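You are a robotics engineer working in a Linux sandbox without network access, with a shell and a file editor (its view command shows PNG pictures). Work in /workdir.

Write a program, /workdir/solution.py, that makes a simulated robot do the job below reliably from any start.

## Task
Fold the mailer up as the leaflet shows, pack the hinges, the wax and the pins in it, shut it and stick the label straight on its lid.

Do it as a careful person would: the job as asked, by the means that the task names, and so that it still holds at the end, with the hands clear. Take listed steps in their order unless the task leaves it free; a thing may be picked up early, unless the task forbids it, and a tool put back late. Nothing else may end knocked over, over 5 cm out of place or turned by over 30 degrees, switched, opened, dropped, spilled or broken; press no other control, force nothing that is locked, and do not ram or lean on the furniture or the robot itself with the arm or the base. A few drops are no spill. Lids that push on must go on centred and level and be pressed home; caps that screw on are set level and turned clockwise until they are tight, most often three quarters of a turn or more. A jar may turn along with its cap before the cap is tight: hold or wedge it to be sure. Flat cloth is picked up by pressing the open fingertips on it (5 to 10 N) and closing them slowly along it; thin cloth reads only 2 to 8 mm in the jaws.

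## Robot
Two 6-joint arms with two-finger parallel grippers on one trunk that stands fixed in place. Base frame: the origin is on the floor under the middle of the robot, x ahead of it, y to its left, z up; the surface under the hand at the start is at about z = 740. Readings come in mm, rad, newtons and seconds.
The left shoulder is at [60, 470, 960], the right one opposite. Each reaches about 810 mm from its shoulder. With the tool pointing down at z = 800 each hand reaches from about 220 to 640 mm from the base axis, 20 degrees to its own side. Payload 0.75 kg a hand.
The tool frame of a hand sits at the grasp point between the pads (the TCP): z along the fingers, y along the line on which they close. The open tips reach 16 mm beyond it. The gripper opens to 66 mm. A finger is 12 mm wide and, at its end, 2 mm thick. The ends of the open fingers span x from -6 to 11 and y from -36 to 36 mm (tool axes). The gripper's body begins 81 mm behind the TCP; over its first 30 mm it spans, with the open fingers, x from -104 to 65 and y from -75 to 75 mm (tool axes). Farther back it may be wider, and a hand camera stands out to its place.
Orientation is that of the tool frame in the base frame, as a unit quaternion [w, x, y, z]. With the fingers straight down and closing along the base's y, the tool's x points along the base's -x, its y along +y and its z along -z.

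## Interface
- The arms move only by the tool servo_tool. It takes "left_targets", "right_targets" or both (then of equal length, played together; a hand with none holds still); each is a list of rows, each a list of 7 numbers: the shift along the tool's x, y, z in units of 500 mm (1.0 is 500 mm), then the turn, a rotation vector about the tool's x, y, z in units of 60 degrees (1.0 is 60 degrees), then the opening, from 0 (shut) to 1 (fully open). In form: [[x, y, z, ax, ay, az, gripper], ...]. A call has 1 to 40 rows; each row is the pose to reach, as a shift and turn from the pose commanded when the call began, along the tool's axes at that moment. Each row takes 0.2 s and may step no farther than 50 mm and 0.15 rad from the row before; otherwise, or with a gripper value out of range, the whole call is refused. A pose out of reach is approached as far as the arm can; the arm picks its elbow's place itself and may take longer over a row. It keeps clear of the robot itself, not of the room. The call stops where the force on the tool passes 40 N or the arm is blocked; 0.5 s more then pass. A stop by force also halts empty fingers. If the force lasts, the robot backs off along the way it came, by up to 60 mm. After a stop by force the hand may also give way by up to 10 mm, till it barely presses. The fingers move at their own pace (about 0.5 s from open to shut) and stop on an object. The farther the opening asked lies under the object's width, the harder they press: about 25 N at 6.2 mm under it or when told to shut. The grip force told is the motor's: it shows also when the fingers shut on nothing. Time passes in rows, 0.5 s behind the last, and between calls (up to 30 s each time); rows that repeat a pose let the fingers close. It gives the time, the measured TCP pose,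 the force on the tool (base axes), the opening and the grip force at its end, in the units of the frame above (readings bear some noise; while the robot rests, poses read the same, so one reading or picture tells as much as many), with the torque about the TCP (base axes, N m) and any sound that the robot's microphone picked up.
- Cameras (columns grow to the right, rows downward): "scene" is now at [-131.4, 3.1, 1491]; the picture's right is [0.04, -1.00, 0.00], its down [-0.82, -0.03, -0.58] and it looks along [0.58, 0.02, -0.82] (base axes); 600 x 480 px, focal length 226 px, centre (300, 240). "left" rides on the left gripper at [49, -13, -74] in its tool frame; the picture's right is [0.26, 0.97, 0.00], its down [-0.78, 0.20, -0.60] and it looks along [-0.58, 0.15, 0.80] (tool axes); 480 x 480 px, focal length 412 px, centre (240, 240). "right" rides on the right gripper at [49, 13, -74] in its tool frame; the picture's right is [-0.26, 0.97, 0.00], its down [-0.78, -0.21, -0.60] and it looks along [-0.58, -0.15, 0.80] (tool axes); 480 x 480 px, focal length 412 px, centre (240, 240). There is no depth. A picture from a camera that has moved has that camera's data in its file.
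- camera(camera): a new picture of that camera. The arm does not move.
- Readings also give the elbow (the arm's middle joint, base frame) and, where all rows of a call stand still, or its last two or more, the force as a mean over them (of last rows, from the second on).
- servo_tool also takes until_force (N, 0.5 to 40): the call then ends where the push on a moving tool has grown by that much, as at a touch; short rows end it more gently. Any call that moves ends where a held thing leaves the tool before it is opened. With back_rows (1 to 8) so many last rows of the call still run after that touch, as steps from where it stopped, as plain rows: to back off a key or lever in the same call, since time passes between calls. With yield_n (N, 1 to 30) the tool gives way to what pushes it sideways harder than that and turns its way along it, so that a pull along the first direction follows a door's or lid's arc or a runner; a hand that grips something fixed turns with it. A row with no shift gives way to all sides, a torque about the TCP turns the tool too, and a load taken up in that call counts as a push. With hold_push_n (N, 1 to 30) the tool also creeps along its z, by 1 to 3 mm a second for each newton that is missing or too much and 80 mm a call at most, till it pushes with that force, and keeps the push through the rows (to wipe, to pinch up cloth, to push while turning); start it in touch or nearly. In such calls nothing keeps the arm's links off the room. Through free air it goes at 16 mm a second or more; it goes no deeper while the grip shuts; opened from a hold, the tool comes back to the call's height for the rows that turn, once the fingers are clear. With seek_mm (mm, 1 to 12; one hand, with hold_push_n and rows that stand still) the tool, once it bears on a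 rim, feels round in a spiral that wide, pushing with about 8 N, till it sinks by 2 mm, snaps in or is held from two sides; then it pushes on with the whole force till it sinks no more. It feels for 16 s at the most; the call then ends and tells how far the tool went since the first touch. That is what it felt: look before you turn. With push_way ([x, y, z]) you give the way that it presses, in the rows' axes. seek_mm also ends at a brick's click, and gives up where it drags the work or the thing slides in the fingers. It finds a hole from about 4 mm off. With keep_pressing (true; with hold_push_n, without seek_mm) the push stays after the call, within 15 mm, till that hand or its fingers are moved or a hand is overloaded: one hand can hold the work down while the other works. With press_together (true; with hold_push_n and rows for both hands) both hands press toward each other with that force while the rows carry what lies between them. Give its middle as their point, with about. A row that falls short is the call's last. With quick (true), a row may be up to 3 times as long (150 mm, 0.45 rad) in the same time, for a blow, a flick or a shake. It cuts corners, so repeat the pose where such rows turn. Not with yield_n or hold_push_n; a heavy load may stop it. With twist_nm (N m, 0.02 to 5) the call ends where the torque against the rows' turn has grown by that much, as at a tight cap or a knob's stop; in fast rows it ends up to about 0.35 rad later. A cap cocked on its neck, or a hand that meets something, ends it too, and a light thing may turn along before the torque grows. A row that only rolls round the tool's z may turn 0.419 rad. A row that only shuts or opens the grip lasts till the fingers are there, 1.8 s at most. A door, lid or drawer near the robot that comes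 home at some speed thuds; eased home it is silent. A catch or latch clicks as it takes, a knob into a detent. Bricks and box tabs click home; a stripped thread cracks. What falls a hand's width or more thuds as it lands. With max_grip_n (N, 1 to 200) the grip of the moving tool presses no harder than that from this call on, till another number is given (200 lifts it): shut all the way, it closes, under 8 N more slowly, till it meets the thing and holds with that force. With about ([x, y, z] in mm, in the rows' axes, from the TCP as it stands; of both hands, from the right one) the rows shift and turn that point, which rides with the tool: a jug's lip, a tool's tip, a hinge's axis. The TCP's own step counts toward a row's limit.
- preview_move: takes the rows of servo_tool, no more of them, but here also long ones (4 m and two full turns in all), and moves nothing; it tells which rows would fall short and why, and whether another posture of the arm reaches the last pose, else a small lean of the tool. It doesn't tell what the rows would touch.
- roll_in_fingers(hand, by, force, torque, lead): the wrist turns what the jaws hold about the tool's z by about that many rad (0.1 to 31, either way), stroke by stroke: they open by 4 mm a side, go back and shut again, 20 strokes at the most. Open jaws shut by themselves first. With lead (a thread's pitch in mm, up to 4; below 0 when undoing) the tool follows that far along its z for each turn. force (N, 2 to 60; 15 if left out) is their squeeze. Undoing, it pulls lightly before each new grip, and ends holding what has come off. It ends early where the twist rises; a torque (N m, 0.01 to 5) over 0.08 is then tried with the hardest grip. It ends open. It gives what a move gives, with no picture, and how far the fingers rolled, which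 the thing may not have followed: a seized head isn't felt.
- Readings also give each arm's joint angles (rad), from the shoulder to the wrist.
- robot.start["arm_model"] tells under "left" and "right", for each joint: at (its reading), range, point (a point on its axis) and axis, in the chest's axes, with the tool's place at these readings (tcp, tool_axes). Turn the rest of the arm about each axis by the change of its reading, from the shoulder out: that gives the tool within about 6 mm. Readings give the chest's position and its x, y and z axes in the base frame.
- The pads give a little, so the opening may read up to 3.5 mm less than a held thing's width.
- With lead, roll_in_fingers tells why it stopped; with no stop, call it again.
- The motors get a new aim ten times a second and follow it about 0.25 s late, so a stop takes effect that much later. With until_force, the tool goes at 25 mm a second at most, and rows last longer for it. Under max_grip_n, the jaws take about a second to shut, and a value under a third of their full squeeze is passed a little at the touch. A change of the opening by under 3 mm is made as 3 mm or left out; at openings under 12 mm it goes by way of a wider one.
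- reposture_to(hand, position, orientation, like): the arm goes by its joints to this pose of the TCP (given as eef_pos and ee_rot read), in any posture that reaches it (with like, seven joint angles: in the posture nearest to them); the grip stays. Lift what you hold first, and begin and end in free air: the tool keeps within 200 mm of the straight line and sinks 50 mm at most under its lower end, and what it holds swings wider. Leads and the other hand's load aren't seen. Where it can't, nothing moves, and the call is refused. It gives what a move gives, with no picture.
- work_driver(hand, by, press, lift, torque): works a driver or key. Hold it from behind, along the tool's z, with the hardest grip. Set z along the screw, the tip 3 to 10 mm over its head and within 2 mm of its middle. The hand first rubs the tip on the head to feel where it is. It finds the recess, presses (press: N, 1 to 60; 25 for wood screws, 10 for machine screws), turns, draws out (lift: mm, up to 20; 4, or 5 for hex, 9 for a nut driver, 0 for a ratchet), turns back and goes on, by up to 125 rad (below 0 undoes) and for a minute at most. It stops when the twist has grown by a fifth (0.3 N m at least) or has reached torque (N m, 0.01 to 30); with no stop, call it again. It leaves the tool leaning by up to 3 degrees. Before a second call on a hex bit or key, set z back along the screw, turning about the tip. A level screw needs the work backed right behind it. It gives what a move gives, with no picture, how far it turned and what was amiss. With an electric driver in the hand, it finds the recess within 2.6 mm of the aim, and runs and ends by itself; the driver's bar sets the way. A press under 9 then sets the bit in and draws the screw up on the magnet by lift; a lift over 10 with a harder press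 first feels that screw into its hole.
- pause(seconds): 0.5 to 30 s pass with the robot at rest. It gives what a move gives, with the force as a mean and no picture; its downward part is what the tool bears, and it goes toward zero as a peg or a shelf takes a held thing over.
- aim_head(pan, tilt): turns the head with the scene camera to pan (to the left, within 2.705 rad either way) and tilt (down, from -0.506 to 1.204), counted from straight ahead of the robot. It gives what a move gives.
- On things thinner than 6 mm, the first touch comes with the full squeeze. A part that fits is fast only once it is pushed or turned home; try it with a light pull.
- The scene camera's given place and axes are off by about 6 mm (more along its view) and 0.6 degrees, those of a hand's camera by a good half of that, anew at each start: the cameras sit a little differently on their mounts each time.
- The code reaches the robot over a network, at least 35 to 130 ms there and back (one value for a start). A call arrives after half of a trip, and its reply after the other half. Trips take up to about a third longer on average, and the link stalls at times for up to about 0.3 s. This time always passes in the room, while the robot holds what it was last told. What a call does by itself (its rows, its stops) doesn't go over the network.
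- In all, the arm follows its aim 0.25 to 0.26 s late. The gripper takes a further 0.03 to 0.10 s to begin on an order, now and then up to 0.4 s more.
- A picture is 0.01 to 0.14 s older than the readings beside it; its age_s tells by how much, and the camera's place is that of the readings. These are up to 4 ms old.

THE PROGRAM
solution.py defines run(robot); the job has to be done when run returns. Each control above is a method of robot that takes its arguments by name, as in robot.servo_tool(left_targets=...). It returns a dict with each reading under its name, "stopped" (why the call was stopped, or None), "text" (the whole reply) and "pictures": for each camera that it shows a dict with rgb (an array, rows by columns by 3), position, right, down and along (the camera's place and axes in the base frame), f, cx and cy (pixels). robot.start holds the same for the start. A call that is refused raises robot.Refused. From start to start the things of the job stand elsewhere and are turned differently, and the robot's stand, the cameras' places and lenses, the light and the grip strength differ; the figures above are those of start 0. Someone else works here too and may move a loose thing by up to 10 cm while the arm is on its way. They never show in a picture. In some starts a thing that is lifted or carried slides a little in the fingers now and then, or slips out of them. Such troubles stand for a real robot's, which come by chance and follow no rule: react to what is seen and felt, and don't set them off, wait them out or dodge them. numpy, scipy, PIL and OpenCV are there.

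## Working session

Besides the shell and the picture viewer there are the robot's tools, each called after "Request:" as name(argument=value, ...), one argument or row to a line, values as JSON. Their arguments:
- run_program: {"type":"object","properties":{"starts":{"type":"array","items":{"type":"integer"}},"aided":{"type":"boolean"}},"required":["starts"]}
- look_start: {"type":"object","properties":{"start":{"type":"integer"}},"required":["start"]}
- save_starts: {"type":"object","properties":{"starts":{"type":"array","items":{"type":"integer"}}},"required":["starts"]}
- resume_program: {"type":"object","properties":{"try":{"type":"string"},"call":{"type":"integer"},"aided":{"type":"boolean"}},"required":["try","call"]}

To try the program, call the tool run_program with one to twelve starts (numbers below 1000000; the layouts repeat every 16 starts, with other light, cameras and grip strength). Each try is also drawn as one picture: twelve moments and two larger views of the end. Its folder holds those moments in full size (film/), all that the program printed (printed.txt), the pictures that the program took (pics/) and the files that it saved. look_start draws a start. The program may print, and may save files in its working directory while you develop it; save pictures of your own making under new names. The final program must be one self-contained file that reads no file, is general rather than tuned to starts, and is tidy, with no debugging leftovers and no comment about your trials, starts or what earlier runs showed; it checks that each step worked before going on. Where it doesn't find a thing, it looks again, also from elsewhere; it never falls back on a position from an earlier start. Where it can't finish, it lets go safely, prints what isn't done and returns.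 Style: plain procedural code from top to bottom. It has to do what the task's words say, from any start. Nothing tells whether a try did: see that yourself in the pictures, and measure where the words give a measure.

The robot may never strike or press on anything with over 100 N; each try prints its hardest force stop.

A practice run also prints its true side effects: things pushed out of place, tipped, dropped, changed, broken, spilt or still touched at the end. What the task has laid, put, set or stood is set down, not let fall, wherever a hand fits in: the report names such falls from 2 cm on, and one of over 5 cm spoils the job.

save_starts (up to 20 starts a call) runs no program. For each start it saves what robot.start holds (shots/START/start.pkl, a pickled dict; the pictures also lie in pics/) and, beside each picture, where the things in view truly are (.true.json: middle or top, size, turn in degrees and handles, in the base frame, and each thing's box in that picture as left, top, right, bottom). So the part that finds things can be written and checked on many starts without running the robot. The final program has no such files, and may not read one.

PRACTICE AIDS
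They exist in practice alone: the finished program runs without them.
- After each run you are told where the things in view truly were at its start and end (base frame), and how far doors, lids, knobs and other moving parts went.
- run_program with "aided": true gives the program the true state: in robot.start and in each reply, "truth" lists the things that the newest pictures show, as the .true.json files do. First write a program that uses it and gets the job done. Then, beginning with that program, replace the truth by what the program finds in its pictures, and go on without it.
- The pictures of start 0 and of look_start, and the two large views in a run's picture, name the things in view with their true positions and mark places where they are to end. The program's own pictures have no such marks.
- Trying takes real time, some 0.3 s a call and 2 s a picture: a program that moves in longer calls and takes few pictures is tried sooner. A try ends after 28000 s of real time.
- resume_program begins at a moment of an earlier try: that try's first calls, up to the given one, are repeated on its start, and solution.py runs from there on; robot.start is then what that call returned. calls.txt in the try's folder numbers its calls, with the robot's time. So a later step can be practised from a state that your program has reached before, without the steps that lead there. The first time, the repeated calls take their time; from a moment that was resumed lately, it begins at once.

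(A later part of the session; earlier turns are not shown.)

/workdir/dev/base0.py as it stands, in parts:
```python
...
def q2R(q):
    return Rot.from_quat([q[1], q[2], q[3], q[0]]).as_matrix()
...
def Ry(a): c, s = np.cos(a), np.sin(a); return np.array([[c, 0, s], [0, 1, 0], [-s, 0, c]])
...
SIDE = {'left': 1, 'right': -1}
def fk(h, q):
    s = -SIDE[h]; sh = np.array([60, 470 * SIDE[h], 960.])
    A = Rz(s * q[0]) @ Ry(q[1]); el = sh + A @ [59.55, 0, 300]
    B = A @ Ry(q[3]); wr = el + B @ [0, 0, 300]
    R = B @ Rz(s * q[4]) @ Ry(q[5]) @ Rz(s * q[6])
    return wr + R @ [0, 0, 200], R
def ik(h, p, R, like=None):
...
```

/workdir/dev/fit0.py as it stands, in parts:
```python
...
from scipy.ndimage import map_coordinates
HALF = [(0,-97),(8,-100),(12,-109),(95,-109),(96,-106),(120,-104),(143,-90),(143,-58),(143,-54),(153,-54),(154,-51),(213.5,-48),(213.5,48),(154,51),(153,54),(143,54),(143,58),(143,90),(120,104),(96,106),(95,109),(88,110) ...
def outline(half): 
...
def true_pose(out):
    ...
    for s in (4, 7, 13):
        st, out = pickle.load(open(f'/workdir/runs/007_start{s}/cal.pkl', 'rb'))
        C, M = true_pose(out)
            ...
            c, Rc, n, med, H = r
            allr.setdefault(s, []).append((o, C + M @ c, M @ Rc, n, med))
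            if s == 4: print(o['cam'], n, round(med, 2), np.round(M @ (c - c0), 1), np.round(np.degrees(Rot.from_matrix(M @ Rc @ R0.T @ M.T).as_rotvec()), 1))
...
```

View /workdir/m.png

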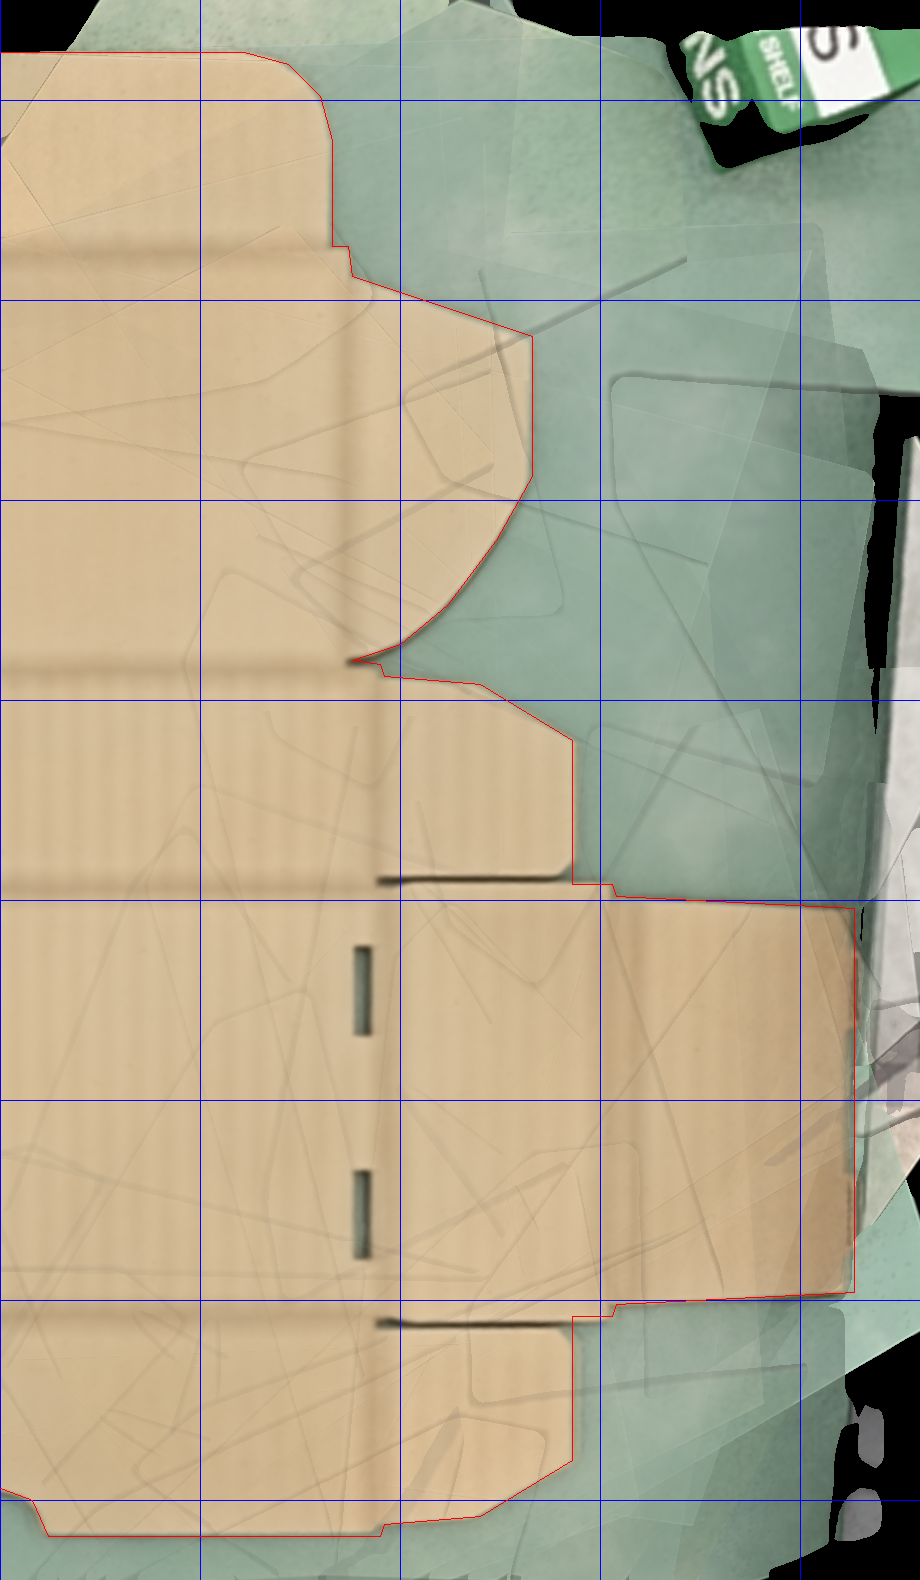

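```bash
cd /workdir/dev; sed -i 's/(213.5,-48),(213.5,48)/(212,-48),(212,-39),(214,-38),(214,-18),(212,-17),(212,17),(214,18),(214,38),(212,39),(212,48)/' fit0.py; sed -i 's/allr.setdefault(s, \[\]).append((o, C + M @ c, M @ Rc, n, med))/allr.setdefault(s, []).append((o, C + M @ c, M @ Rc, n, med, H, M))/' fit0.py; python3 fit0.py >/dev/null; cat > err0.py <<'EOF'
from base0 import *
from scipy.optimize import least_squares
np.set_printoptions(precision=1, suppress=True, linewidth=200)
allr = pickle.load(open('fits.pkl', 'rb'))
for s in allr:
  for h in SIDE:
    D = [d for d in allr[s] if d[0]['cam'] == h and d[3] > 75]
    if s==4:
      for o, c, Rc, n, med, H, M in D:
        pic = o['pic']; c0 = pic['position']; R0 = Rot.from_matrix(np.array([pic['right'], pic['down'], pic['along']]).T).as_matrix()
        p = np.array(o['last'][h + '_eef_pos']); R = q2R(o['last'][h + '_ee_rot'])
        dR = Rc @ R0.T; pt = c + dR @ (p - c0); rv = np.degrees(Rot.from_matrix(dR).as_rotvec())
        print(s, h, n, 'dtcp', pt - p, 'rv', rv, 'tool', R.T @ (pt - p), R.T @ rv, 'q', np.array(o['last'][h + '_joint angles'])[[0,1,3,4,5,6]], 'sd', np.sqrt(np.diag(np.linalg.inv(H)))[:3].max().round(1))
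EOF
python3 err0.py
```

```text
4 left 85 dtcp [-2.3 -3.1  0.4] rv [2.4 0.  5.1] tool [ 0.5 -3.7  1.2] [ 0.6 -0.9 -5.6] q [0.8 0.8 0.9 0.5 1.8 0.3] sd 1.5
4 left 142 dtcp [ 0.7 -6.5 -0.1] rv [-1.5  2.3  5.5] tool [ 6.1 -1.   2.2] [-0.4  0.4 -6.1] q [ 1.1  0.7  0.8 -0.   1.2  2.6] sd 1.4
4 left 147 dtcp [-2.6 -3.3 -1.3] rv [-4.8 -1.1  3.9] tool [-3.8  1.4 -1.5] [-0.6 -0.5 -6.3] q [ 1.4  0.4  1.6 -0.8  1.3 -0.9] sd 0.9
4 left 101 dtcp [-2.8 -4.8  1.6] rv [-3.1 -1.7  4.9] tool [-2.2  4.  -3.6] [-0.6  0.5 -5.9] q [ 0.9  0.9  0.7 -0.5  1.4 -2. ] sd 1.1
4 left 95 dtcp [-0.5 -2.6 -1.1] rv [-5.2  0.4  4.2] tool [-1.3  2.5  0.5] [-1.1 -0.4 -6.6] q [ 1.2  0.4  1.7 -0.8  0.9 -1.5] sd 1.3
4 left 121 dtcp [-3.9 -5.4  1.7] rv [-0.5 -2.6  5.4] tool [-1.6 -5.3 -4. ] [ 0.  -0.1 -6. ] q [ 1.   0.8  0.9 -0.3  1.8 -0. ] sd 1.8
4 left 90 dtcp [ 0.3 -6.5  0.1] rv [-0.5  1.1  6.1] tool [ 3.1 -5.7  0.4] [-0.   0.7 -6.2] q [1.1 0.6 1.2 0.  1.2 1.6] sd 1.0
4 left 91 dtcp [-0.1 -4.1  4.5] rv [-1.8  3.4  5.1] tool [ 4.4 -3.8 -2. ] [-0.2  0.8 -6.3] q [1.  0.5 1.6 0.1 0.6 1.9] sd 3.0
4 left 90 dtcp [ 0.9 -2.7  2.3] rv [0.6 3.8 5. ] tool [ 2.4 -2.7 -0.7] [ 0.2  0.9 -6.2] q [0.7 0.8 0.9 0.6 1.3 1.4] sd 2.6
4 left 111 dtcp [-2.3 -5.   1.3] rv [-1.1 -2.4  5.3] tool [-3.5 -2.8 -3.6] [ 0.3 -0.3 -5.9] q [ 1.2  0.6  1.2 -0.3  1.7 -0.2] sd 0.7
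4 left 110 dtcp [-4.1 -4.7  5.1] rv [0.  1.5 5.4] tool [ 6.3  4.8 -1.6] [ 1.3  0.8 -5.4] q [0.7 0.8 0.8 0.5 1.3 2.3] sd 4.5
4 right 132 dtcp [ 0.9 -5.2 -3.1] rv [0.7 1.3 1.3] tool [-3.5 -4.9 -1.2] [ 0.5  1.8 -0.6] q [0.8 0.6 1.2 0.8 1.3 0.9] sd 1.3
4 right 106 dtcp [ 3.1 -6.5 -5.2] rv [-2.1  0.6  0.5] tool [-8.   1.3  3.8] [ 1.1 -1.8 -0.4] q [1.1 0.9 0.8 0.1 1.2 2.4] sd 2.0
4 right 105 dtcp [ 5.6 -6.8 -4.2] rv [-0.8  0.9  0.2] tool [-5.2 -7.3  3.9] [ 0.8  1.  -0.2] q [ 1.1  0.8  1.  -0.   1.2  1. ] sd 1.9
4 right 146 dtcp [ 1.7 -8.7 -6. ] rv [-0.5  0.6  0.3] tool [-10.6  -1.    0.5] [ 0.8 -0.3 -0. ] q [1.  0.9 0.7 0.2 1.  2.3] sd 1.4
4 right 190 dtcp [ 9.3 -7.8 -4.8] rv [-1.   0.7 -0.3] tool [-12.8   0.4   2.5] [ 1.1 -0.5  0.3] q [ 1.2  0.5  1.6 -0.2  0.5  2.3] sd 0.5
4 right 124 dtcp [ 0.7 -4.4 -3.8] rv [0.9 1.3 1.4] tool [-0.4 -5.8  0.1] [-0.7  1.8 -0.9] q [0.6 1.  0.7 0.8 1.6 0.3] sd 1.7
4 right 78 dtcp [ 1.4 -8.  -4.9] rv [-0.   0.9  0.8] tool [-9.4 -1.1 -0.5] [ 1.1  0.3 -0.2] q [0.9 0.9 0.8 0.4 1.1 2.1] sd 1.4
4 right 113 dtcp [ 1.9 -6.6 -4.9] rv [0.2 0.9 1.1] tool [-7.3 -4.2  0.1] [ 0.9  1.  -0.4] q [0.9 0.7 1.  0.6 1.1 1.5] sd 1.1
4 right 107 dtcp [ 4.4 -6.  -4.8] rv [-0.4  1.8  0.7] tool [-8.8  0.6  0.8] [1.9 0.5 0.3] q [0.9 0.6 1.3 0.5 0.9 1.8] sd 2.9
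4 right 195 dtcp [ 0.1 -2.4 -3.2] rv [0.7 1.5 1.2] tool [ 0.4 -3.8  1.2] [-1.1  1.6 -0.7] q [0.6 0.7 1.1 0.7 1.6 0. ] sd 1.0
4 right 84 dtcp [-1.6 -0.8 -0.7] rv [-0.7  0.2  1.4] tool [ 0.5 -1.7  0.8] [ 1.4  0.  -0.7] q [0.8 0.8 1.1 0.7 1.4 1.1] sd 2.1
4 right 179 dtcp [ 3.3 -3.2 -3.7] rv [-0.2  1.4  0.9] tool [-3.9 -4.3  1.2] [ 0.3  1.6 -0.2] q [1.  0.3 1.6 0.5 1.1 0.7] sd 1.4
4 right 191 dtcp [ 1.8 -1.2 -2.7] rv [1.1 1.1 1.6] tool [-3.2 -1.3  0.6] [ 0.2  2.2 -0.3] q [0.7 0.4 1.6 1.  0.9 0.6] sd 2.0
4 right 119 dtcp [ 1.3  1.4 -2.1] rv [0.7 1.7 1.2] tool [-1.2 -0.4  2.6] [-1.2  1.9 -0. ] q [ 0.9  0.4  1.9  0.8  0.5 -0.1] sd 1.2
4 right 103 dtcp [ 4.6 -6.9 -5.7] rv [-1.5  1.1  0.1] tool [-9.   2.7  3.5] [ 1.2 -1.3  0. ] q [1.  0.7 1.  0.  0.9 2.5] sd 0.9
4 right 134 dtcp [ 1.9  0.8 -5.4] rv [-0.5  1.9  1.2] tool [-3.3  1.7  4.4] [ 2.2 -0.5  0.5] q [0.6 0.7 1.2 0.8 0.9 1.8] sd 1.1
4 right 104 dtcp [ 4.4 -6.8 -4.9] rv [-0.5  1.   0.8] tool [-5.9 -6.9  2.7] [ 0.8  1.1 -0.5] q [1.  0.6 1.5 0.1 0.7 1.2] sd 1.9
4 right 158 dtcp [ 7.1 -5.4 -5.8] rv [-1.3  1.5 -0.7] tool [6.9 1.2 8. ] [-2.1  0.   0.1] q [ 1.   0.4  1.7 -0.5  0.9 -1.1] sd 0.8
4 right 197 dtcp [ 0.5 -5.1 -5.8] rv [-1.   1.6 -0.5] tool [2.5 3.6 6.4] [-1.9 -0.3  0. ] q [ 0.9  0.6  1.1 -0.3  1.4 -1.4] sd 1.3
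4 right 115 dtcp [ 4.3 -5.2 -3.5] rv [-1.   1.3 -0.7] tool [ 5.  -2.6  5.1] [-1.3  1.2  0.2] q [ 1.1  0.8  1.  -0.4  1.2 -0.4] sd 1.7
```

```bash
cd /workdir/dev; cat > err1.py <<'EOF'
from base0 import *
from scipy.optimize import least_squares
np.set_printoptions(precision=2, suppress=True, linewidth=200)
allr = pickle.load(open('fits.pkl', 'rb'))
J = [0, 1, 3, 4, 5, 6]
def grav(h, q):
    # torque-like terms per joint: derivative of heights of wrist, tool and elbow
    def U(q):
        p, R = fk(h, q); wr = p - R @ [0, 0, 200]
        el = (Ry(q[1]) @ [59.55, 0, 300])[2]
        return 1.0 * (p + R @ [-10, 0, -120])[2] + 0.8 * wr[2] + 0.8 * el
    return np.array([-(U(q + 1e-4 * np.eye(7)[j]) - U(q)) / 1e-4 / 1000 * 9.8 for j in J])
def run(s, h, use, verbose=False):
    D = [d for d in allr[s] if d[0]['cam'] == h and d[3] > 60]
    pre = []
    for o, c, Rc, n, med, H, M in D:
        p = np.array(o['last'][h + '_eef_pos']); R = Rot.from_matrix(q2R(o['last'][h + '_ee_rot'])).as_matrix()
        pic = o['pic']; R0 = Rot.from_matrix(np.array([pic['right'], pic['down'], pic['along']]).T).as_matrix()
        q = np.array(o['last'][h + '_joint angles']); q = ik(h, p, R, q)
        pre.append((q, R.T @ (pic['position'] - p), R.T @ R0, grav(h, q), np.linalg.cholesky(H).T, c, Rc, M))
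    def res(a, raw=False):
        out = []
        for q, t, Rm, g, L, c, Rc, M in pre:
            q = q.copy(); q[J] += np.radians(a[:6] * use[0] + a[18:24] * g * use[3] + a[24:30] * np.tanh(g / 0.05) * use[4])
            p, R = fk(h, q)
            cm = p + R @ (t + a[6:9] * use[1]); Rcm = R @ Rot.from_rotvec(np.radians(a[9:12]) * use[1]).as_matrix() @ Rm
            B = Rot.from_rotvec(np.radians(a[15:18]) * use[2]).as_matrix(); sh = np.array([60, 470 * SIDE[h], 960])
            cm = B @ (cm - sh) + sh + a[12:15] * use[2]; Rcm = B @ Rcm
            e = np.r_[M.T @ (cm - c), M.T @ Rot.from_matrix(Rcm @ Rc.T).as_rotvec() * 300]
            out.append(e if raw else L @ e / np.sqrt(len(L) * 10))
        return np.array(out) if raw else np.r_[np.ravel(out), a * 0.03]
    o = least_squares(res, np.zeros(30), loss='soft_l1')
    r = res(o.x)[:-30].reshape(-1, 6); a = o.x
    print(s, h, use, 'px', np.round(np.median(np.linalg.norm(r, axis=1)), 2), np.round(np.linalg.norm(r, axis=1).max(), 2), 'dq', a[:6], *(['cam', a[6:12]] if use[1] else []), *(['base', a[12:18]] if use[2] else []), *(['comp', a[18:24]] if use[3] else []), *(['play', a[24:30]] if use[4] else []))
for s in allr:
    for h in SIDE:
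        for use in ([1,1,0,0,0],[1,1,1,0,0],[1,1,0,1,0],[1,1,0,1,1]):
            run(s, h, use)
EOF
python3 err1.py
```

```text
4 left [1, 1, 0, 0, 0] px 0.84 1.27 dq [ 0.27  0.23 -0.36  0.33 -0.46 -5.96] cam [ -2.39 -10.1   -0.96   0.07   0.01 -12.08]
4 left [1, 1, 1, 0, 0] px 0.58 1.13 dq [-0.2   0.47 -0.35  0.37 -0.47 -0.69] cam [-0.43 -5.46 -0.56 -0.29  0.04 -6.2 ] base [-5.54 -3.68 -1.19 -0.26 -0.27  0.19]
4 left [1, 1, 0, 1, 0] px 0.83 1.22 dq [ 0.23  0.32 -0.81  0.38 -0.52 -2.16] cam [-0.34 -6.66 -2.    0.11 -0.03 -8.21] comp [-0.    0.01  0.08 -0.32 -0.06 -2.17]
4 left [1, 1, 0, 1, 1] px 0.77 1.15 dq [ 0.24  0.15 -0.52  0.39 -0.53 -2.58] cam [-0.53 -7.12 -1.92  0.1  -0.03 -8.64] comp [-0.    0.01  0.13 -0.24  0.17 -0.31] play [-0.    0.15 -0.52 -0.02 -0.06 -0.09]
4 right [1, 1, 0, 0, 0] px 1.1 2.07 dq [-0.42  0.08 -0.53  0.2   2.03  4.19] cam [-4.02 -3.73  3.9  -0.17  0.29 -4.54]
4 right [1, 1, 1, 0, 0] px 0.63 0.99 dq [ 0.03  0.02 -0.3   0.13  2.19 -2.15] cam [-3.57  0.92  3.04 -0.43 -0.03  2.05] base [ 7.33 -2.27 -2.96  0.43  0.24  0.03]
4 right [1, 1, 0, 1, 0] px 0.99 2.18 dq [-0.43  0.42 -0.53  0.24  2.13  1.99] cam [-4.6  -1.98  4.46 -0.22  0.3  -2.3 ] comp [ 0.   -0.04 -0.01  0.36  0.13 -1.07]
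4 right [1, 1, 0, 1, 1] px 0.98 2.17 dq [-0.42  0.2  -0.28  0.23  2.11  2.01] cam [-4.63 -1.99  4.46 -0.22  0.31 -2.3 ] comp [ 0.   -0.04  0.    0.3   0.19  5.31] play [ 0.    0.2  -0.28  0.02 -0.01 -0.43]
7 left [1, 1, 0, 0, 0] px 1.08 2.18 dq [ 1.53  0.17 -0.16 -4.31 -0.35 -3.23] cam [-3.93 -3.45 -0.74  0.12 -0.15 -2.24]
7 left [1, 1, 1, 0, 0] px 0.91 1.88 dq [ 0.68  0.92 -0.17 -4.2  -0.25  3.2 ] cam [-1.24  2.72 -4.02  0.22 -0.11  4.38] base [-2.1  -3.   -4.12 -0.33 -0.89 -0.68]
7 left [1, 1, 0, 1, 0] px 0.87 2.34 dq [ 1.53  0.78 -1.25 -4.31 -0.35 -4.31] cam [-3.98 -4.64 -1.16  0.08 -0.13 -3.32] comp [ 0.   -0.05  0.21 -0.09  0.04  2.19]
7 left [1, 1, 0, 1, 1] px 1.0 2.13 dq [ 1.54  0.36 -0.51 -4.32 -0.35 -4.6 ] cam [-4.09 -4.94 -0.94  0.07 -0.16 -3.63] comp [ 0.   -0.05  0.17 -0.43 -0.02 -5.54] play [-0.    0.36 -0.51  0.1   0.01  0.47]
7 right [1, 1, 0, 0, 0] px 1.67 3.81 dq [ 0.49  0.24  0.1  -0.61 -1.07 50.19] cam [ -7.97 -43.47   3.91  -0.67  -0.81 -48.79]
7 right [1, 1, 1, 0, 0] px 0.88 4.61 dq [ 0.2   0.74 -0.29 -0.46 -1.18 11.67] cam [ -0.86  -9.95   3.87  -0.13  -0.41 -10.13] base [-6.18 -1.4  -1.42 -0.13 -0.95  0.21]
7 right [1, 1, 0, 1, 0] px 1.33 4.64 dq [ 0.51 -0.58  0.33 -0.6  -1.29 27.06] cam [  0.99 -24.13   3.71  -0.31  -0.86 -25.55] comp [-0.    0.06  0.02 -0.    0.01 -3.15]
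7 right [1, 1, 0, 1, 1] px 1.51 4.47 dq [ 0.5  -0.24  0.07 -0.57 -1.3  19.01] cam [  2.31 -17.15   3.33  -0.24  -0.9  -17.44] comp [-0.    0.06  0.05  0.01  0.36 15.37] play [-0.   -0.24  0.07 -0.03 -0.08 -1.36]
13 left [1, 1, 0, 0, 0] px 0.65 1.39 dq [-0.08  0.08 -0.39  0.16  0.53 -2.25] cam [ 1.78 -1.69  7.81  0.38  0.11 -0.96]
13 left [1, 1, 1, 0, 0] px 0.65 0.93 dq [-0.04  0.36 -0.27  0.17  0.53 -3.07] cam [ 2.21 -2.75  6.62  0.33  0.06 -1.78] base [ 0.09 -0.71 -1.54 -0.21 -0.29  0.04]
13 left [1, 1, 0, 1, 0] px 0.65 1.01 dq [-0.07  0.34 -0.46  0.16  0.6  -3.47] cam [ 1.71 -2.73  7.39  0.39  0.06 -2.17] comp [-0.   -0.01 -0.01 -0.17  0.2   0.55]
13 left [1, 1, 0, 1, 1] px 0.6 1.04 dq [-0.07  0.17 -0.24  0.16  0.6  -1.99] cam [ 2.07 -1.42  7.44  0.39  0.06 -0.7 ] comp [ 0.   -0.01  0.   -0.18  0.24 10.57] play [-0.    0.17 -0.24  0.01 -0.01 -0.64]
13 right [1, 1, 0, 0, 0] px 1.69 2.16 dq [-0.58 -0.35  0.79  2.5  -1.43  7.68] cam [ -1.86 -10.07   0.11  -0.36  -0.51 -10.79]
13 right [1, 1, 1, 0, 0] px 0.83 1.5 dq [-0.43  0.63 -0.01  2.57 -1.59  6.59] cam [-4.28 -8.27  0.73 -0.17 -0.12 -9.73] base [-7.93 -2.85 -3.05  0.45 -0.74 -0.43]
13 right [1, 1, 0, 1, 0] px 1.46 2.09 dq [-0.59 -2.13  1.76  2.55 -1.66 16.14] cam [ -3.02 -16.92   2.76  -0.35  -0.38 -19.32] comp [ 0.    0.1  -0.05  0.38  0.2   0.85]
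13 right [1, 1, 0, 1, 1] px 1.48 2.01 dq [-0.59 -1.02  0.94  2.54 -1.65 14.77] cam [ -2.83 -15.87   2.39  -0.35  -0.39 -17.95] comp [ 0.    0.09 -0.08  0.54  0.22 -4.61] play [ 0.   -1.04  0.94 -0.08 -0.02  0.34]
```

```bash
cd /workdir/dev; cat > v2.py <<'EOF'
import pickle,numpy as np,cv2
tiles=[]
for s in range(16):
    j=pickle.load(open(f'/workdir/shots/{s}/start.pkl','rb'))['pictures']['scene']
    Y,X=np.meshgrid(np.arange(750,-550,-3.),np.arange(850,0,-3.))
    P=np.stack([X,Y,0*X+740],-1)-j['position']
    d=P@j['along']; x=P@j['right']/d*j['f']+j['cx']; y=P@j['down']/d*j['f']+j['cy']
    t=cv2.remap(j['rgb'][...,::-1].copy(),x.astype('f4'),y.astype('f4'),cv2.INTER_CUBIC)
    for xx in (200,400,600): cv2.line(t,(0,(850-xx)//3),(500,(850-xx)//3),(255,255,0),1)
    for yy in (-200,0,200,400): cv2.line(t,((750-yy)//3,0),((750-yy)//3,400),(0,0,255) if yy==0 else (255,255,0),1)
    cv2.putText(t,str(s),(5,20),0,0.7,(0,255,255),2)
    tiles.append(t)
cv2.imwrite('/workdir/m.png',np.vstack([np.hstack(tiles[i:i+4]) for i in range(0,16,4)]))
EOF
python3 v2.py
```

```text
(no output)
```

View /workdir/m.png

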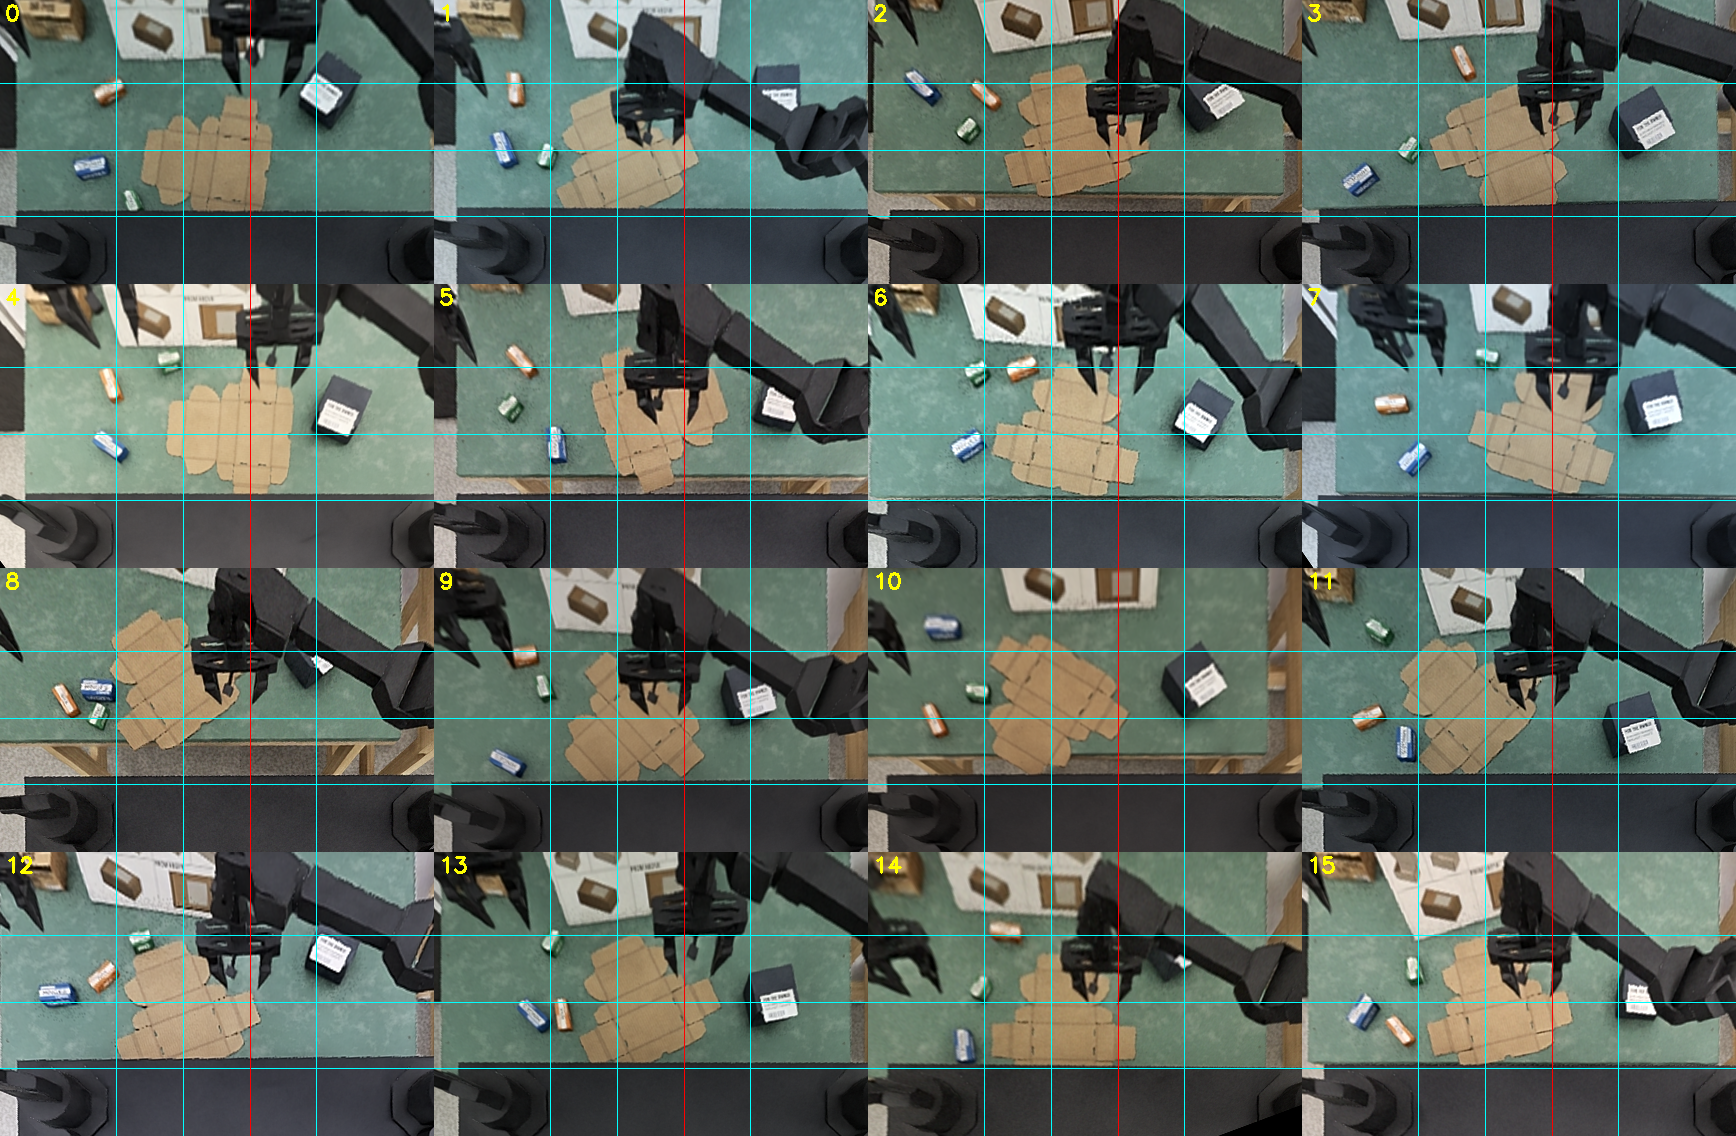

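```bash
cd /workdir/dev; cat > err2.py <<'EOF'
from base0 import *
import matplotlib; matplotlib.use('Agg'); import matplotlib.pyplot as plt
fig,ax=plt.subplots(2,6,figsize=(18,6))
J=[0,1,3,4,5,6]
for s,col in zip((4,7,13),'rgb'):
    st, out = pickle.load(open(f'/workdir/runs/007_start{s}/cal.pkl', 'rb'))
    for hi,h in enumerate(SIDE):
        D=[o for o in out if o['cam']==h]; X=[];Y=[]
        for a,b in zip(D,D[1:]):
            q=np.array(b['last'][h+'_joint angles']); qc=ik(h,b['cmd'][0],b['cmd'][1],q)
            t=0.9; rv=Rot.from_matrix(a['cmd'][1].T@b['cmd'][1]).as_rotvec()
            qp=ik(h,a['cmd'][0]*(1-t)+b['cmd'][0]*t,a['cmd'][1]@Rot.from_rotvec(rv*t).as_matrix(),q)
            X.append((qc-qp)[J]);Y.append((q-qc)[J])
        X=np.degrees(X);Y=np.degrees(Y)
        for j in range(6): ax[hi,j].plot(X[:,j],Y[:,j],col+'.'); ax[hi,j].grid(True); ax[hi,j].set_xlim(-4,4)
plt.tight_layout(); plt.savefig('/workdir/m.png',dpi=80)
EOF
python3 err2.py
```

```text
Traceback (most recent call last):
  File "/workdir/dev/err2.py", line 2, in <module>
    import matplotlib; matplotlib.use('Agg'); import matplotlib.pyplot as plt
    ^^^^^^^^^^^^^^^^^
ModuleNotFoundError: No module named 'matplotlib'
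```

View /workdir/m.png

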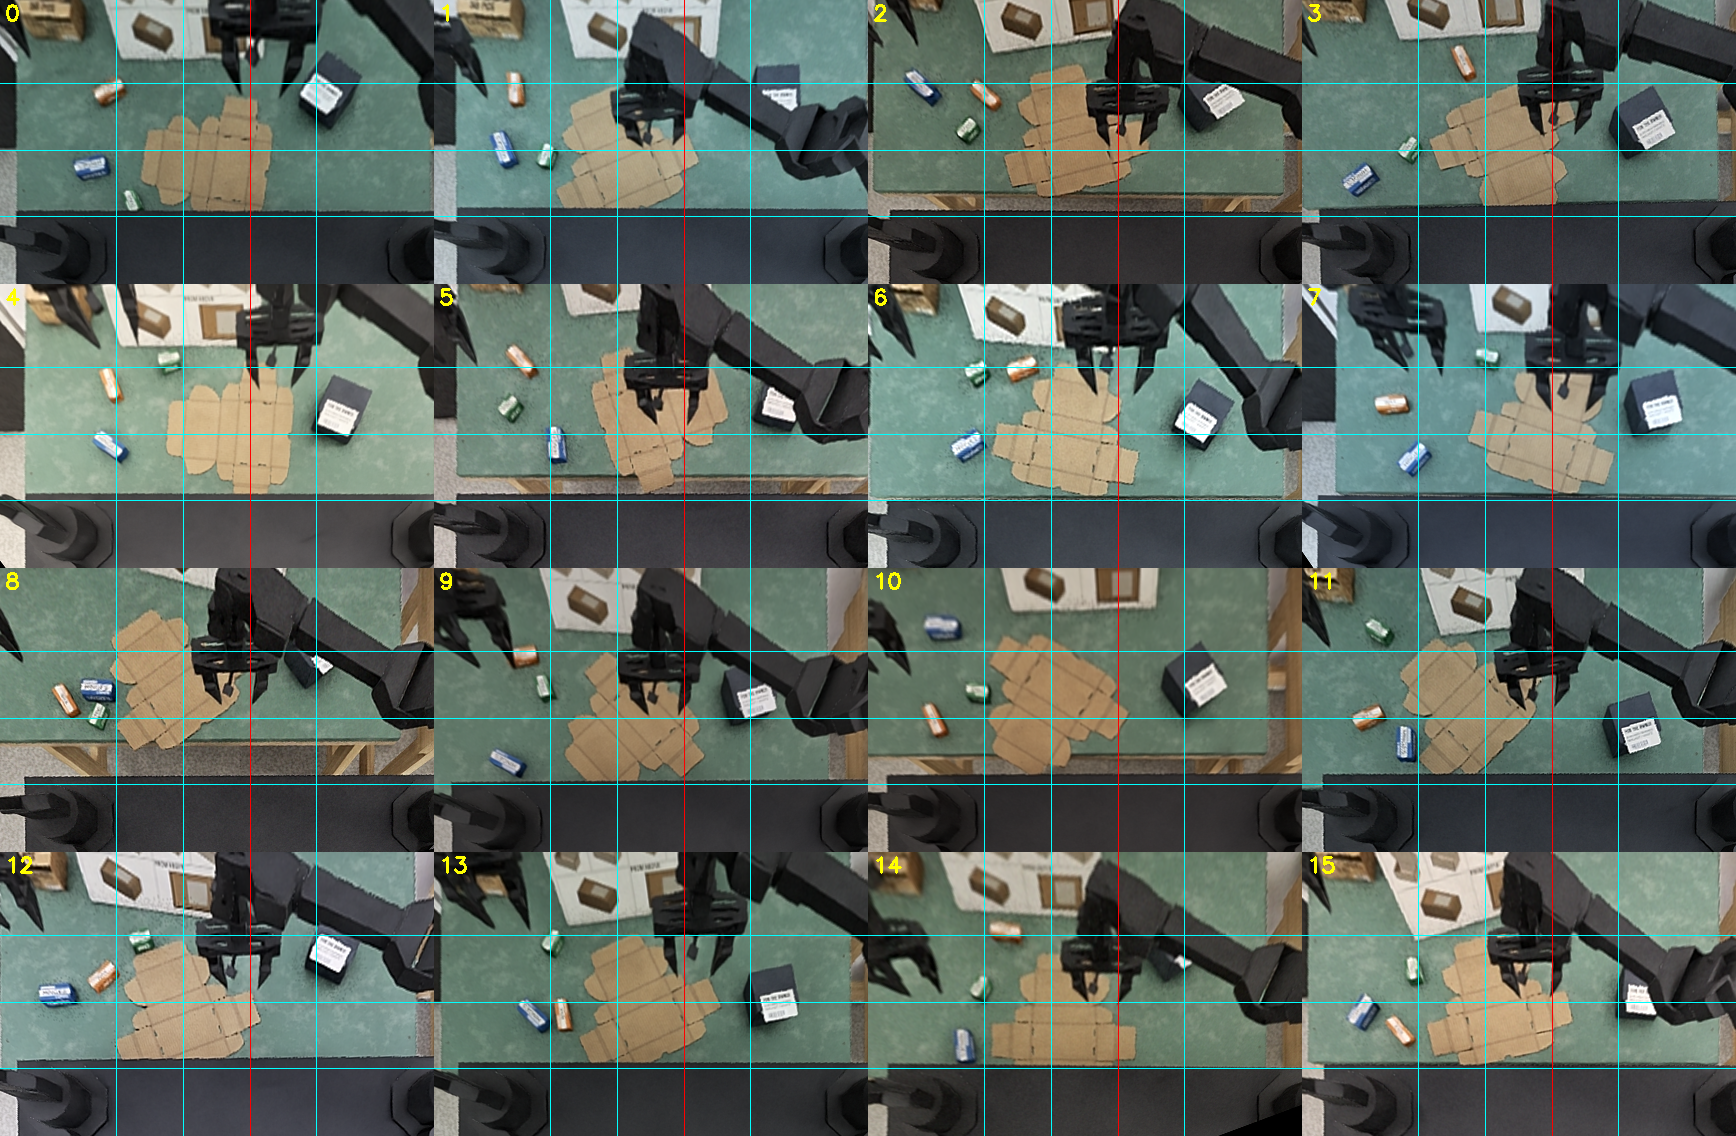

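```bash
cd /workdir/dev; cat > err2.py <<'EOF'
from base0 import *
np.set_printoptions(precision=2, suppress=True, linewidth=200)
J=[0,1,3,4,5,6]
for s in (4,7,13):
    st, out = pickle.load(open(f'/workdir/runs/007_start{s}/cal.pkl', 'rb'))
    for hi,h in enumerate(SIDE):
        D=[o for o in out if o['cam']==h]; X=[];Y=[]
        for a,b in zip(D,D[1:]):
            q=np.array(b['last'][h+'_joint angles']); qc=ik(h,b['cmd'][0],b['cmd'][1],q)
            t=0.9; rv=Rot.from_matrix(a['cmd'][1].T@b['cmd'][1]).as_rotvec()
            qp=ik(h,a['cmd'][0]*(1-t)+b['cmd'][0]*t,a['cmd'][1]@Rot.from_rotvec(rv*t).as_matrix(),q)
            X.append((qc-qp)[J]);Y.append((q-qc)[J])
        X=np.degrees(X);Y=np.degrees(Y); o=[]
        for j in range(6):
            A=np.c_[np.ones(len(X)),np.sign(X[:,j])]; c=np.linalg.lstsq(A,Y[:,j],rcond=None)[0]; o.append([*c,np.std(Y[:,j]-A@c)])
        o=np.array(o); print(s,h,'bias',o[:,0],'lag',o[:,1],'sd',o[:,2])
EOF
python3 err2.py
```

```text
4 left bias [-0.05  0.87 -0.39 -0.26  0.3   0.1 ] lag [ 0.02 -0.48 -0.41 -0.33 -0.29 -0.32] sd [0.16 0.52 0.43 0.3  0.3  0.32]
4 right bias [-0.05  0.35  0.09  0.07 -0.02 -0.1 ] lag [ 0.   -0.8  -0.41 -0.09 -0.25 -0.17] sd [0.13 0.28 0.31 0.28 0.25 0.34]
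7 left bias [-0.07  0.88 -0.34 -0.4   0.3   0.09] lag [-0.07 -0.75 -0.47 -0.32 -0.37 -0.28] sd [0.12 0.46 0.61 0.32 0.27 0.3 ]
7 right bias [ 0.04  0.45  0.15  0.35 -0.04 -0.1 ] lag [-0.04 -0.87 -0.59 -0.18 -0.34 -0.32] sd [0.18 0.37 0.49 0.26 0.33 0.37]
13 left bias [-0.    0.72 -0.28 -0.34  0.18  0.01] lag [-0.12 -0.75 -0.44 -0.17 -0.22 -0.26] sd [0.13 0.26 0.29 0.14 0.15 0.22]
13 right bias [ 0.01  0.61 -0.17  0.13  0.19 -0.02] lag [-0.01 -0.65 -0.33 -0.28 -0.21 -0.2 ] sd [0.14 0.48 0.4  0.27 0.29 0.27]
```

```bash
cd /workdir/dev; cat > p1_kin.py <<'EOF'
import numpy as np
import cv2
from scipy.ndimage import map_coordinates
from scipy.optimize import least_squares
from scipy.spatial.transform import Rotation as Rot

HANDS = ('left', 'right')
SIDE = {'left': 1, 'right': -1}
TABLE = 740.0
UP = np.array([0.0, 0.0, 1.0])
DOWN = np.diag([-1.0, 1.0, -1.0])
JOINTS = [0, 1, 3, 4, 5, 6]
LIMITS = np.array([[-3.0, 3.0], [-1.75, 1.19], [0.25, 3.0], [-2.95, 2.95], [-1.75, 2.12], [-2.95, 2.95]])
TIP = np.array([2.0, 0.0, 16.0])
S = {}


class Failed(Exception):
    pass


def unit(v):
    v = np.asarray(v, float)
    return v / np.linalg.norm(v)


def expm(v):
    return cv2.Rodrigues(np.asarray(v, float))[0]


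def logm(R):
    return Rot.from_matrix(R).as_rotvec()


def turn(axis, degrees):
    return expm(unit(axis) * np.radians(degrees))


def rot_y(a):
    c, s = np.cos(a), np.sin(a)
    return np.array([[c, 0, s], [0, 1, 0], [-s, 0, c]])


def rot_z(a):
    c, s = np.cos(a), np.sin(a)
    return np.array([[c, -s, 0], [s, c, 0], [0, 0, 1]])


def wrap(a, period=2 * np.pi):
    return (a + period / 2) % period - period / 2


def frame(z, x_hint):
    z = unit(z)
    x = unit(np.asarray(x_hint, float) - z * np.dot(x_hint, z))
    return np.array([x, np.cross(z, x), z]).T


def shoulder(h):
    return np.array([60.0, 470.0 * SIDE[h], 960.0])


def fk(h, q):
    s = -SIDE[h]
    upper = rot_z(s * q[0]) @ rot_y(q[1])
    fore = upper @ rot_y(q[2])
    R = fore @ rot_z(s * q[3]) @ rot_y(q[4]) @ rot_z(s * q[5])
    return shoulder(h) + upper @ [59.55, 0, 300] + 300 * fore[:, 2] + 200 * R[:, 2], R


def ik(h, p, R, like=None):
    s = -SIDE[h]
    d = p - 200 * R[:, 2] - shoulder(h)
    upper, crank = np.hypot(59.55, 300), np.arctan2(59.55, 300)
    bend = np.arccos(np.clip((d @ d - upper ** 2 - 300 ** 2) / (600 * upper), -1, 1))
    waist = np.arctan2(d[1], d[0])
    lean = np.arctan2(np.hypot(d[0], d[1]), d[2]) - np.arctan2(300 * np.sin(bend), upper + 300 * np.cos(bend)) - crank
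    W = (rot_z(waist) @ rot_y(lean + bend + crank)).T @ R
    a, b, c = np.arctan2(W[1, 2], W[0, 2]), np.arccos(np.clip(W[2, 2], -1, 1)), np.arctan2(W[2, 1], -W[2, 0])
    q = np.array([s * waist, lean, bend + crank, s * a, b, s * c])
    if like is None:
        return q
    both = [q, q * [1, 1, 1, 1, -1, 1] + [0, 0, 0, np.pi, 0, np.pi]]
    return min((like + wrap(x - like) for x in both), key=lambda x: np.abs(x - like).sum())


def true_fk(h, q, cal=None):
    """The tool's real pose at these joint readings; cal holds joint zeros, shoulder and camera mount errors."""
    cal = S['cal'][h] if cal is None else cal
    p, R = fk(h, q + cal[:6])
    B = expm(cal[9:12])
    return B @ (p - shoulder(h)) + shoulder(h) + cal[6:9], B @ R


def true_ik(h, p, R, like=None):
    cal = S['cal'][h]
    B = expm(cal[9:12])
    near = None if like is None else like + cal[:6]
    return ik(h, B.T @ (p - shoulder(h) - cal[6:9]) + shoulder(h), B.T @ R, near) - cal[:6]


def read_pose(reply, h):
    w, x, y, z = reply[h + '_ee_rot']
    return np.array(reply[h + '_eef_pos'], float), Rot.from_quat([x, y, z, w]).as_matrix()


def joints(h, reply=None):
    reply = S['reply'] if reply is None else reply
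    return ik(h, *read_pose(reply, h), np.array(reply[h + '_joint angles'])[JOINTS])


def where(h, point=TIP):
    p, R = true_fk(h, joints(h))
    return p + R @ point

EOF
cat > p2_move.py <<'EOF'

def begin(robot):
    S.update(robot=robot, reply=robot.start, cal={}, sent={}, aim={}, grip={}, way={}, sag={}, lag={}, mount={})
    for h in HANDS:
        p, R = read_pose(robot.start, h)
        pic = robot.start['pictures'][h]
        S['cal'][h] = np.zeros(18)
        S['sent'][h] = (p, R)
        S['aim'][h] = joints(h)
        S['grip'][h] = 1.0
        S['way'][h] = np.zeros(6)
        S['sag'][h] = np.radians([0, 0.6, -0.15, 0, 0.1, 0])
        S['lag'][h] = np.radians([0.05, 0.7, 0.42, 0.22, 0.25, 0.24])
        S['mount'][h] = (R.T @ (pic['position'] - p), R.T @ pic_axes(pic))


def pic_axes(pic):
    return Rot.from_matrix(np.array([pic['right'], pic['down'], pic['along']]).T).as_matrix()


def aimed(h):
    return true_fk(h, S['aim'][h])


def at(point, R, tool_point=TIP, grip=None):
    """The pose that brings a point of the tool to a point of the room."""
    return np.asarray(point, float) - R @ tool_point, R, grip


def trace(h, poses, step, start=None):
    """Joint rows and openings along straight lines through the poses."""
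    q = S['aim'][h] if start is None else start
    (p, R), grip = true_fk(h, q), S['grip'][h]
    rows = []
    for p1, R1, grip1 in poses:
        spin = logm(R.T @ R1)
        n = int(max(1, np.ceil(np.linalg.norm(p1 - p) / step), np.ceil(np.linalg.norm(spin) / min(0.11, step / 120))))
        grip = grip if grip1 is None else grip1
        for i in range(1, n + 1):
            q = true_ik(h, p + (p1 - p) * i / n, R @ expm(spin * i / n), q)
            rows.append((q, grip))
        p, R = p1, R1
    return rows


def play(rows, **options):
    """Sends joint rows to one or both arms, leading each joint by the lag that its friction causes."""
    count = max(len(r) for r in rows.values())
    for first in range(0, count, 40):
        targets, ends = {}, {}
        for h in rows:
            p0, R0 = S['sent'][h]
            q0, way, out = S['aim'][h], S['way'][h], []
            for i in range(first, min(first + 40, count)):
                q, grip = rows[h][min(i, len(rows[h]) - 1)]
                way = np.clip(way + (q - q0) / np.radians(0.06), -1, 1)
                p, R = fk(h, q + way * S['lag'][h] - S['sag'][h])
                out.append([*map(float, R0.T @ (p - p0) / 500), *map(float, logm(R0.T @ R) / np.radians(60)), float(grip)])
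                q0 = q
            targets[h + '_targets'] = out
            ends[h] = ((p, R), q0, way, grip)
        S['reply'] = reply = S['robot'].servo_tool(**targets, **options)
        for h in rows:
            S['sent'][h], S['aim'][h], S['way'][h], S['grip'][h] = ends[h]
        if reply['stopped'] or 'short' in reply['text']:
            print('STOP', reply['stopped'], reply['text'].split('\n')[-1])
            for h in rows:
                S['sent'][h], S['aim'][h] = read_pose(reply, h), joints(h)
            return False
    return True


def move(h, *poses, step=25, **options):
    return play({h: trace(h, poses, step)}, **options)


def settle(h, tolerance=0.8, tries=3):
    """In free air: corrects what is left between the aim and the readings."""
    for _ in range(tries):
        goal, q = S['aim'][h], joints(h)
        if np.linalg.norm(fk(h, goal)[0] - fk(h, q)[0]) < tolerance:
            return
        S['sag'][h] = S['sag'][h] + np.clip(q - goal, -0.02, 0.02) * 0.8
        S['aim'][h] = q
        play({h: [(goal, S['grip'][h])]})

EOF
cat > dbg.py <<'EOF'

import pickle
np.set_printoptions(precision=1, suppress=True, linewidth=200)
def truth(cam='scene', quiet=False):
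    r = S['robot'].camera(camera=cam)
    T = S.setdefault('T', {})
    new = {t['name']: t for t in r['truth']}
    T.update(new)
    m = new.get('mailer')
    if not quiet: print('  T', (m['centre'], m['yaw'], m['tilt']) if m else '', ' '.join(''.join(w[0] for w in n.split()[1:]).upper() + ':%d' % t['now'] for n, t in sorted(new.items()) if 'now' in t and abs(t['now']) > 0.5))
    return T
def loc(p): return S['M'].T @ (p - S['C'])
def W(u, v, w=0): return S['C'] + S['M'] @ [u, v, w]
def show(h, tag='', pt=TIP):
    p, R = aimed(h)
    print(tag, h[0], 'at', loc(where(h, pt)), 'err', S['M'].T @ (where(h, pt) - p - R @ pt), 'F', S['M'].T @ np.array(S['reply'][h + '_force']), 'w', S['reply'][h + '_gripper_width'])
EOF
cat > cal1.py <<'EOF'
exec(open('p1_kin.py').read()); exec(open('p2_move.py').read())
import pickle, fit0
np.set_printoptions(precision=2, suppress=True, linewidth=200)
allr = pickle.load(open('fits.pkl', 'rb'))
PRIOR = np.r_[np.radians([1, .7, .7, 3, 2, 4]), 5, 5, 3, np.radians([.5, .5, .5]), 2.5, 2.5, 4, np.radians([.35] * 3)]
cals = {}
for s in allr:
  st, out = pickle.load(open(f'/workdir/runs/007_start{s}/cal.pkl', 'rb'))
  cals[s] = {'pose': fit0.true_pose(out)}
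  for h in SIDE:
    pre = []
    for o, c, Rc, n, med, H, M in allr[s]:
        if o['cam'] != h or n < 60: continue
        p, R = read_pose(o['last'], h); pic = o['pic']
        pre.append((joints(h, o['last']), R.T @ (pic['position'] - p), R.T @ pic_axes(pic), np.linalg.cholesky(H).T, c, Rc, M))
    def res(x):
        a = x * PRIOR; out = []
        for q, t, Rm, L, c, Rc, M in pre:
            p, R = true_fk(h, q, a)
            e = np.r_[M.T @ (p + R @ (t + a[12:15]) - c), M.T @ logm(R @ expm(a[15:18]) @ Rm @ Rc.T) * 300]
            out.append(L @ e / 5)
        return np.r_[np.ravel(out), x]
    o = least_squares(res, np.zeros(18), loss='soft_l1'); a = o.x * PRIOR; cals[s][h] = a
    print(s, h, np.degrees(a[:6]), a[6:9], np.degrees(a[9:12]), a[12:15], np.degrees(a[15:]))
pickle.dump(cals, open('cals.pkl', 'wb'))
EOF
python3 cal1.py
cat > t1.py <<'EOF'

def run(robot):
    begin(robot)
    c = pickle.load(open('/workdir/dev/cals.pkl', 'rb'))[7]
    S['cal'] = {h: c[h] for h in HANDS}; S['C'], S['M'] = c['pose']; M = S['M']
    move('right', at([300, -300, 1000], DOWN))
    move('left', at([300, 300, 1000], DOWN))
    for h in HANDS:
        s = SIDE[h]
        R = frame(M @ [0.35 * s, 0.1, -0.9], [-1, 0, 0])
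        move(h, at(W(-60 * s, 0, 100), R, grip=0)); show(h)
        for u, v, w in ((60, 0, 30), (60, 40, 30), (30, 40, 50), (30, -20, 50), (30, -20, 20), (80, -20, 20), (80, -20, 30), (80, 0, 10)):
            move(h, at(W(-u * s, v, w), R), step=15); show(h); settle(h); show(h, '    settled')
        for w in (6, 4, 2, 0, -2, -5, -10):
            move(h, at(W(-80 * s, 0, w), R)); show(h, 'down %d' % w)
        move(h, at(W(-80 * s, 0, 10), R)); show(h)
        move(h, at(W(-80 * s, 0, 100), R), at([300, 300 * s, 1000], DOWN))
EOF
cat > mk.sh <<'EOF'
cd /workdir/dev; cat p[0-9]*_*.py dbg.py ${1:-t1.py} > ../solution.py
EOF
sh mk.sh
```

```text
4 left [-0.25  0.22 -0.29  0.35 -0.48  5.55] [-4.85 -3.4  -0.54] [-0.1  -0.14  0.06] [ 0.95  0.04 -0.11] [-0.21  0.05 -0.03]
4 right [ 0.02 -0.02 -0.3   0.13  2.18 -0.13] [ 6.9  -1.94 -2.59] [0.37 0.25 0.  ] [-3.16 -0.55  3.14] [-0.39 -0.01  0.  ]
7 left [ 1.18  0.34 -0.06 -4.22 -0.27 -1.09] [-1.47 -2.89 -2.64] [ 0.03 -0.5  -0.21] [-2.4  -1.06 -2.59] [ 0.17 -0.16  0.03]
7 right [ 0.3   0.47 -0.2  -0.48 -1.17  1.49] [-6.06 -1.01 -1.13] [-0.26 -0.78  0.07] [-2.12 -1.54  4.05] [-0.08 -0.41  0.02]
13 left [-0.07  0.2  -0.23  0.17  0.52 -1.26] [ 0.2  -0.88 -1.28] [-0.12 -0.22  0.02] [ 2.33 -1.27  6.75] [0.3  0.11 0.02]
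13 right [-0.72  0.33  0.07  2.57 -1.59 -3.14] [-7.66 -2.67 -1.92] [ 0.2  -0.57 -0.15] [-5.53 -0.92  1.32] [-0.14 -0.18 -0.02]
```

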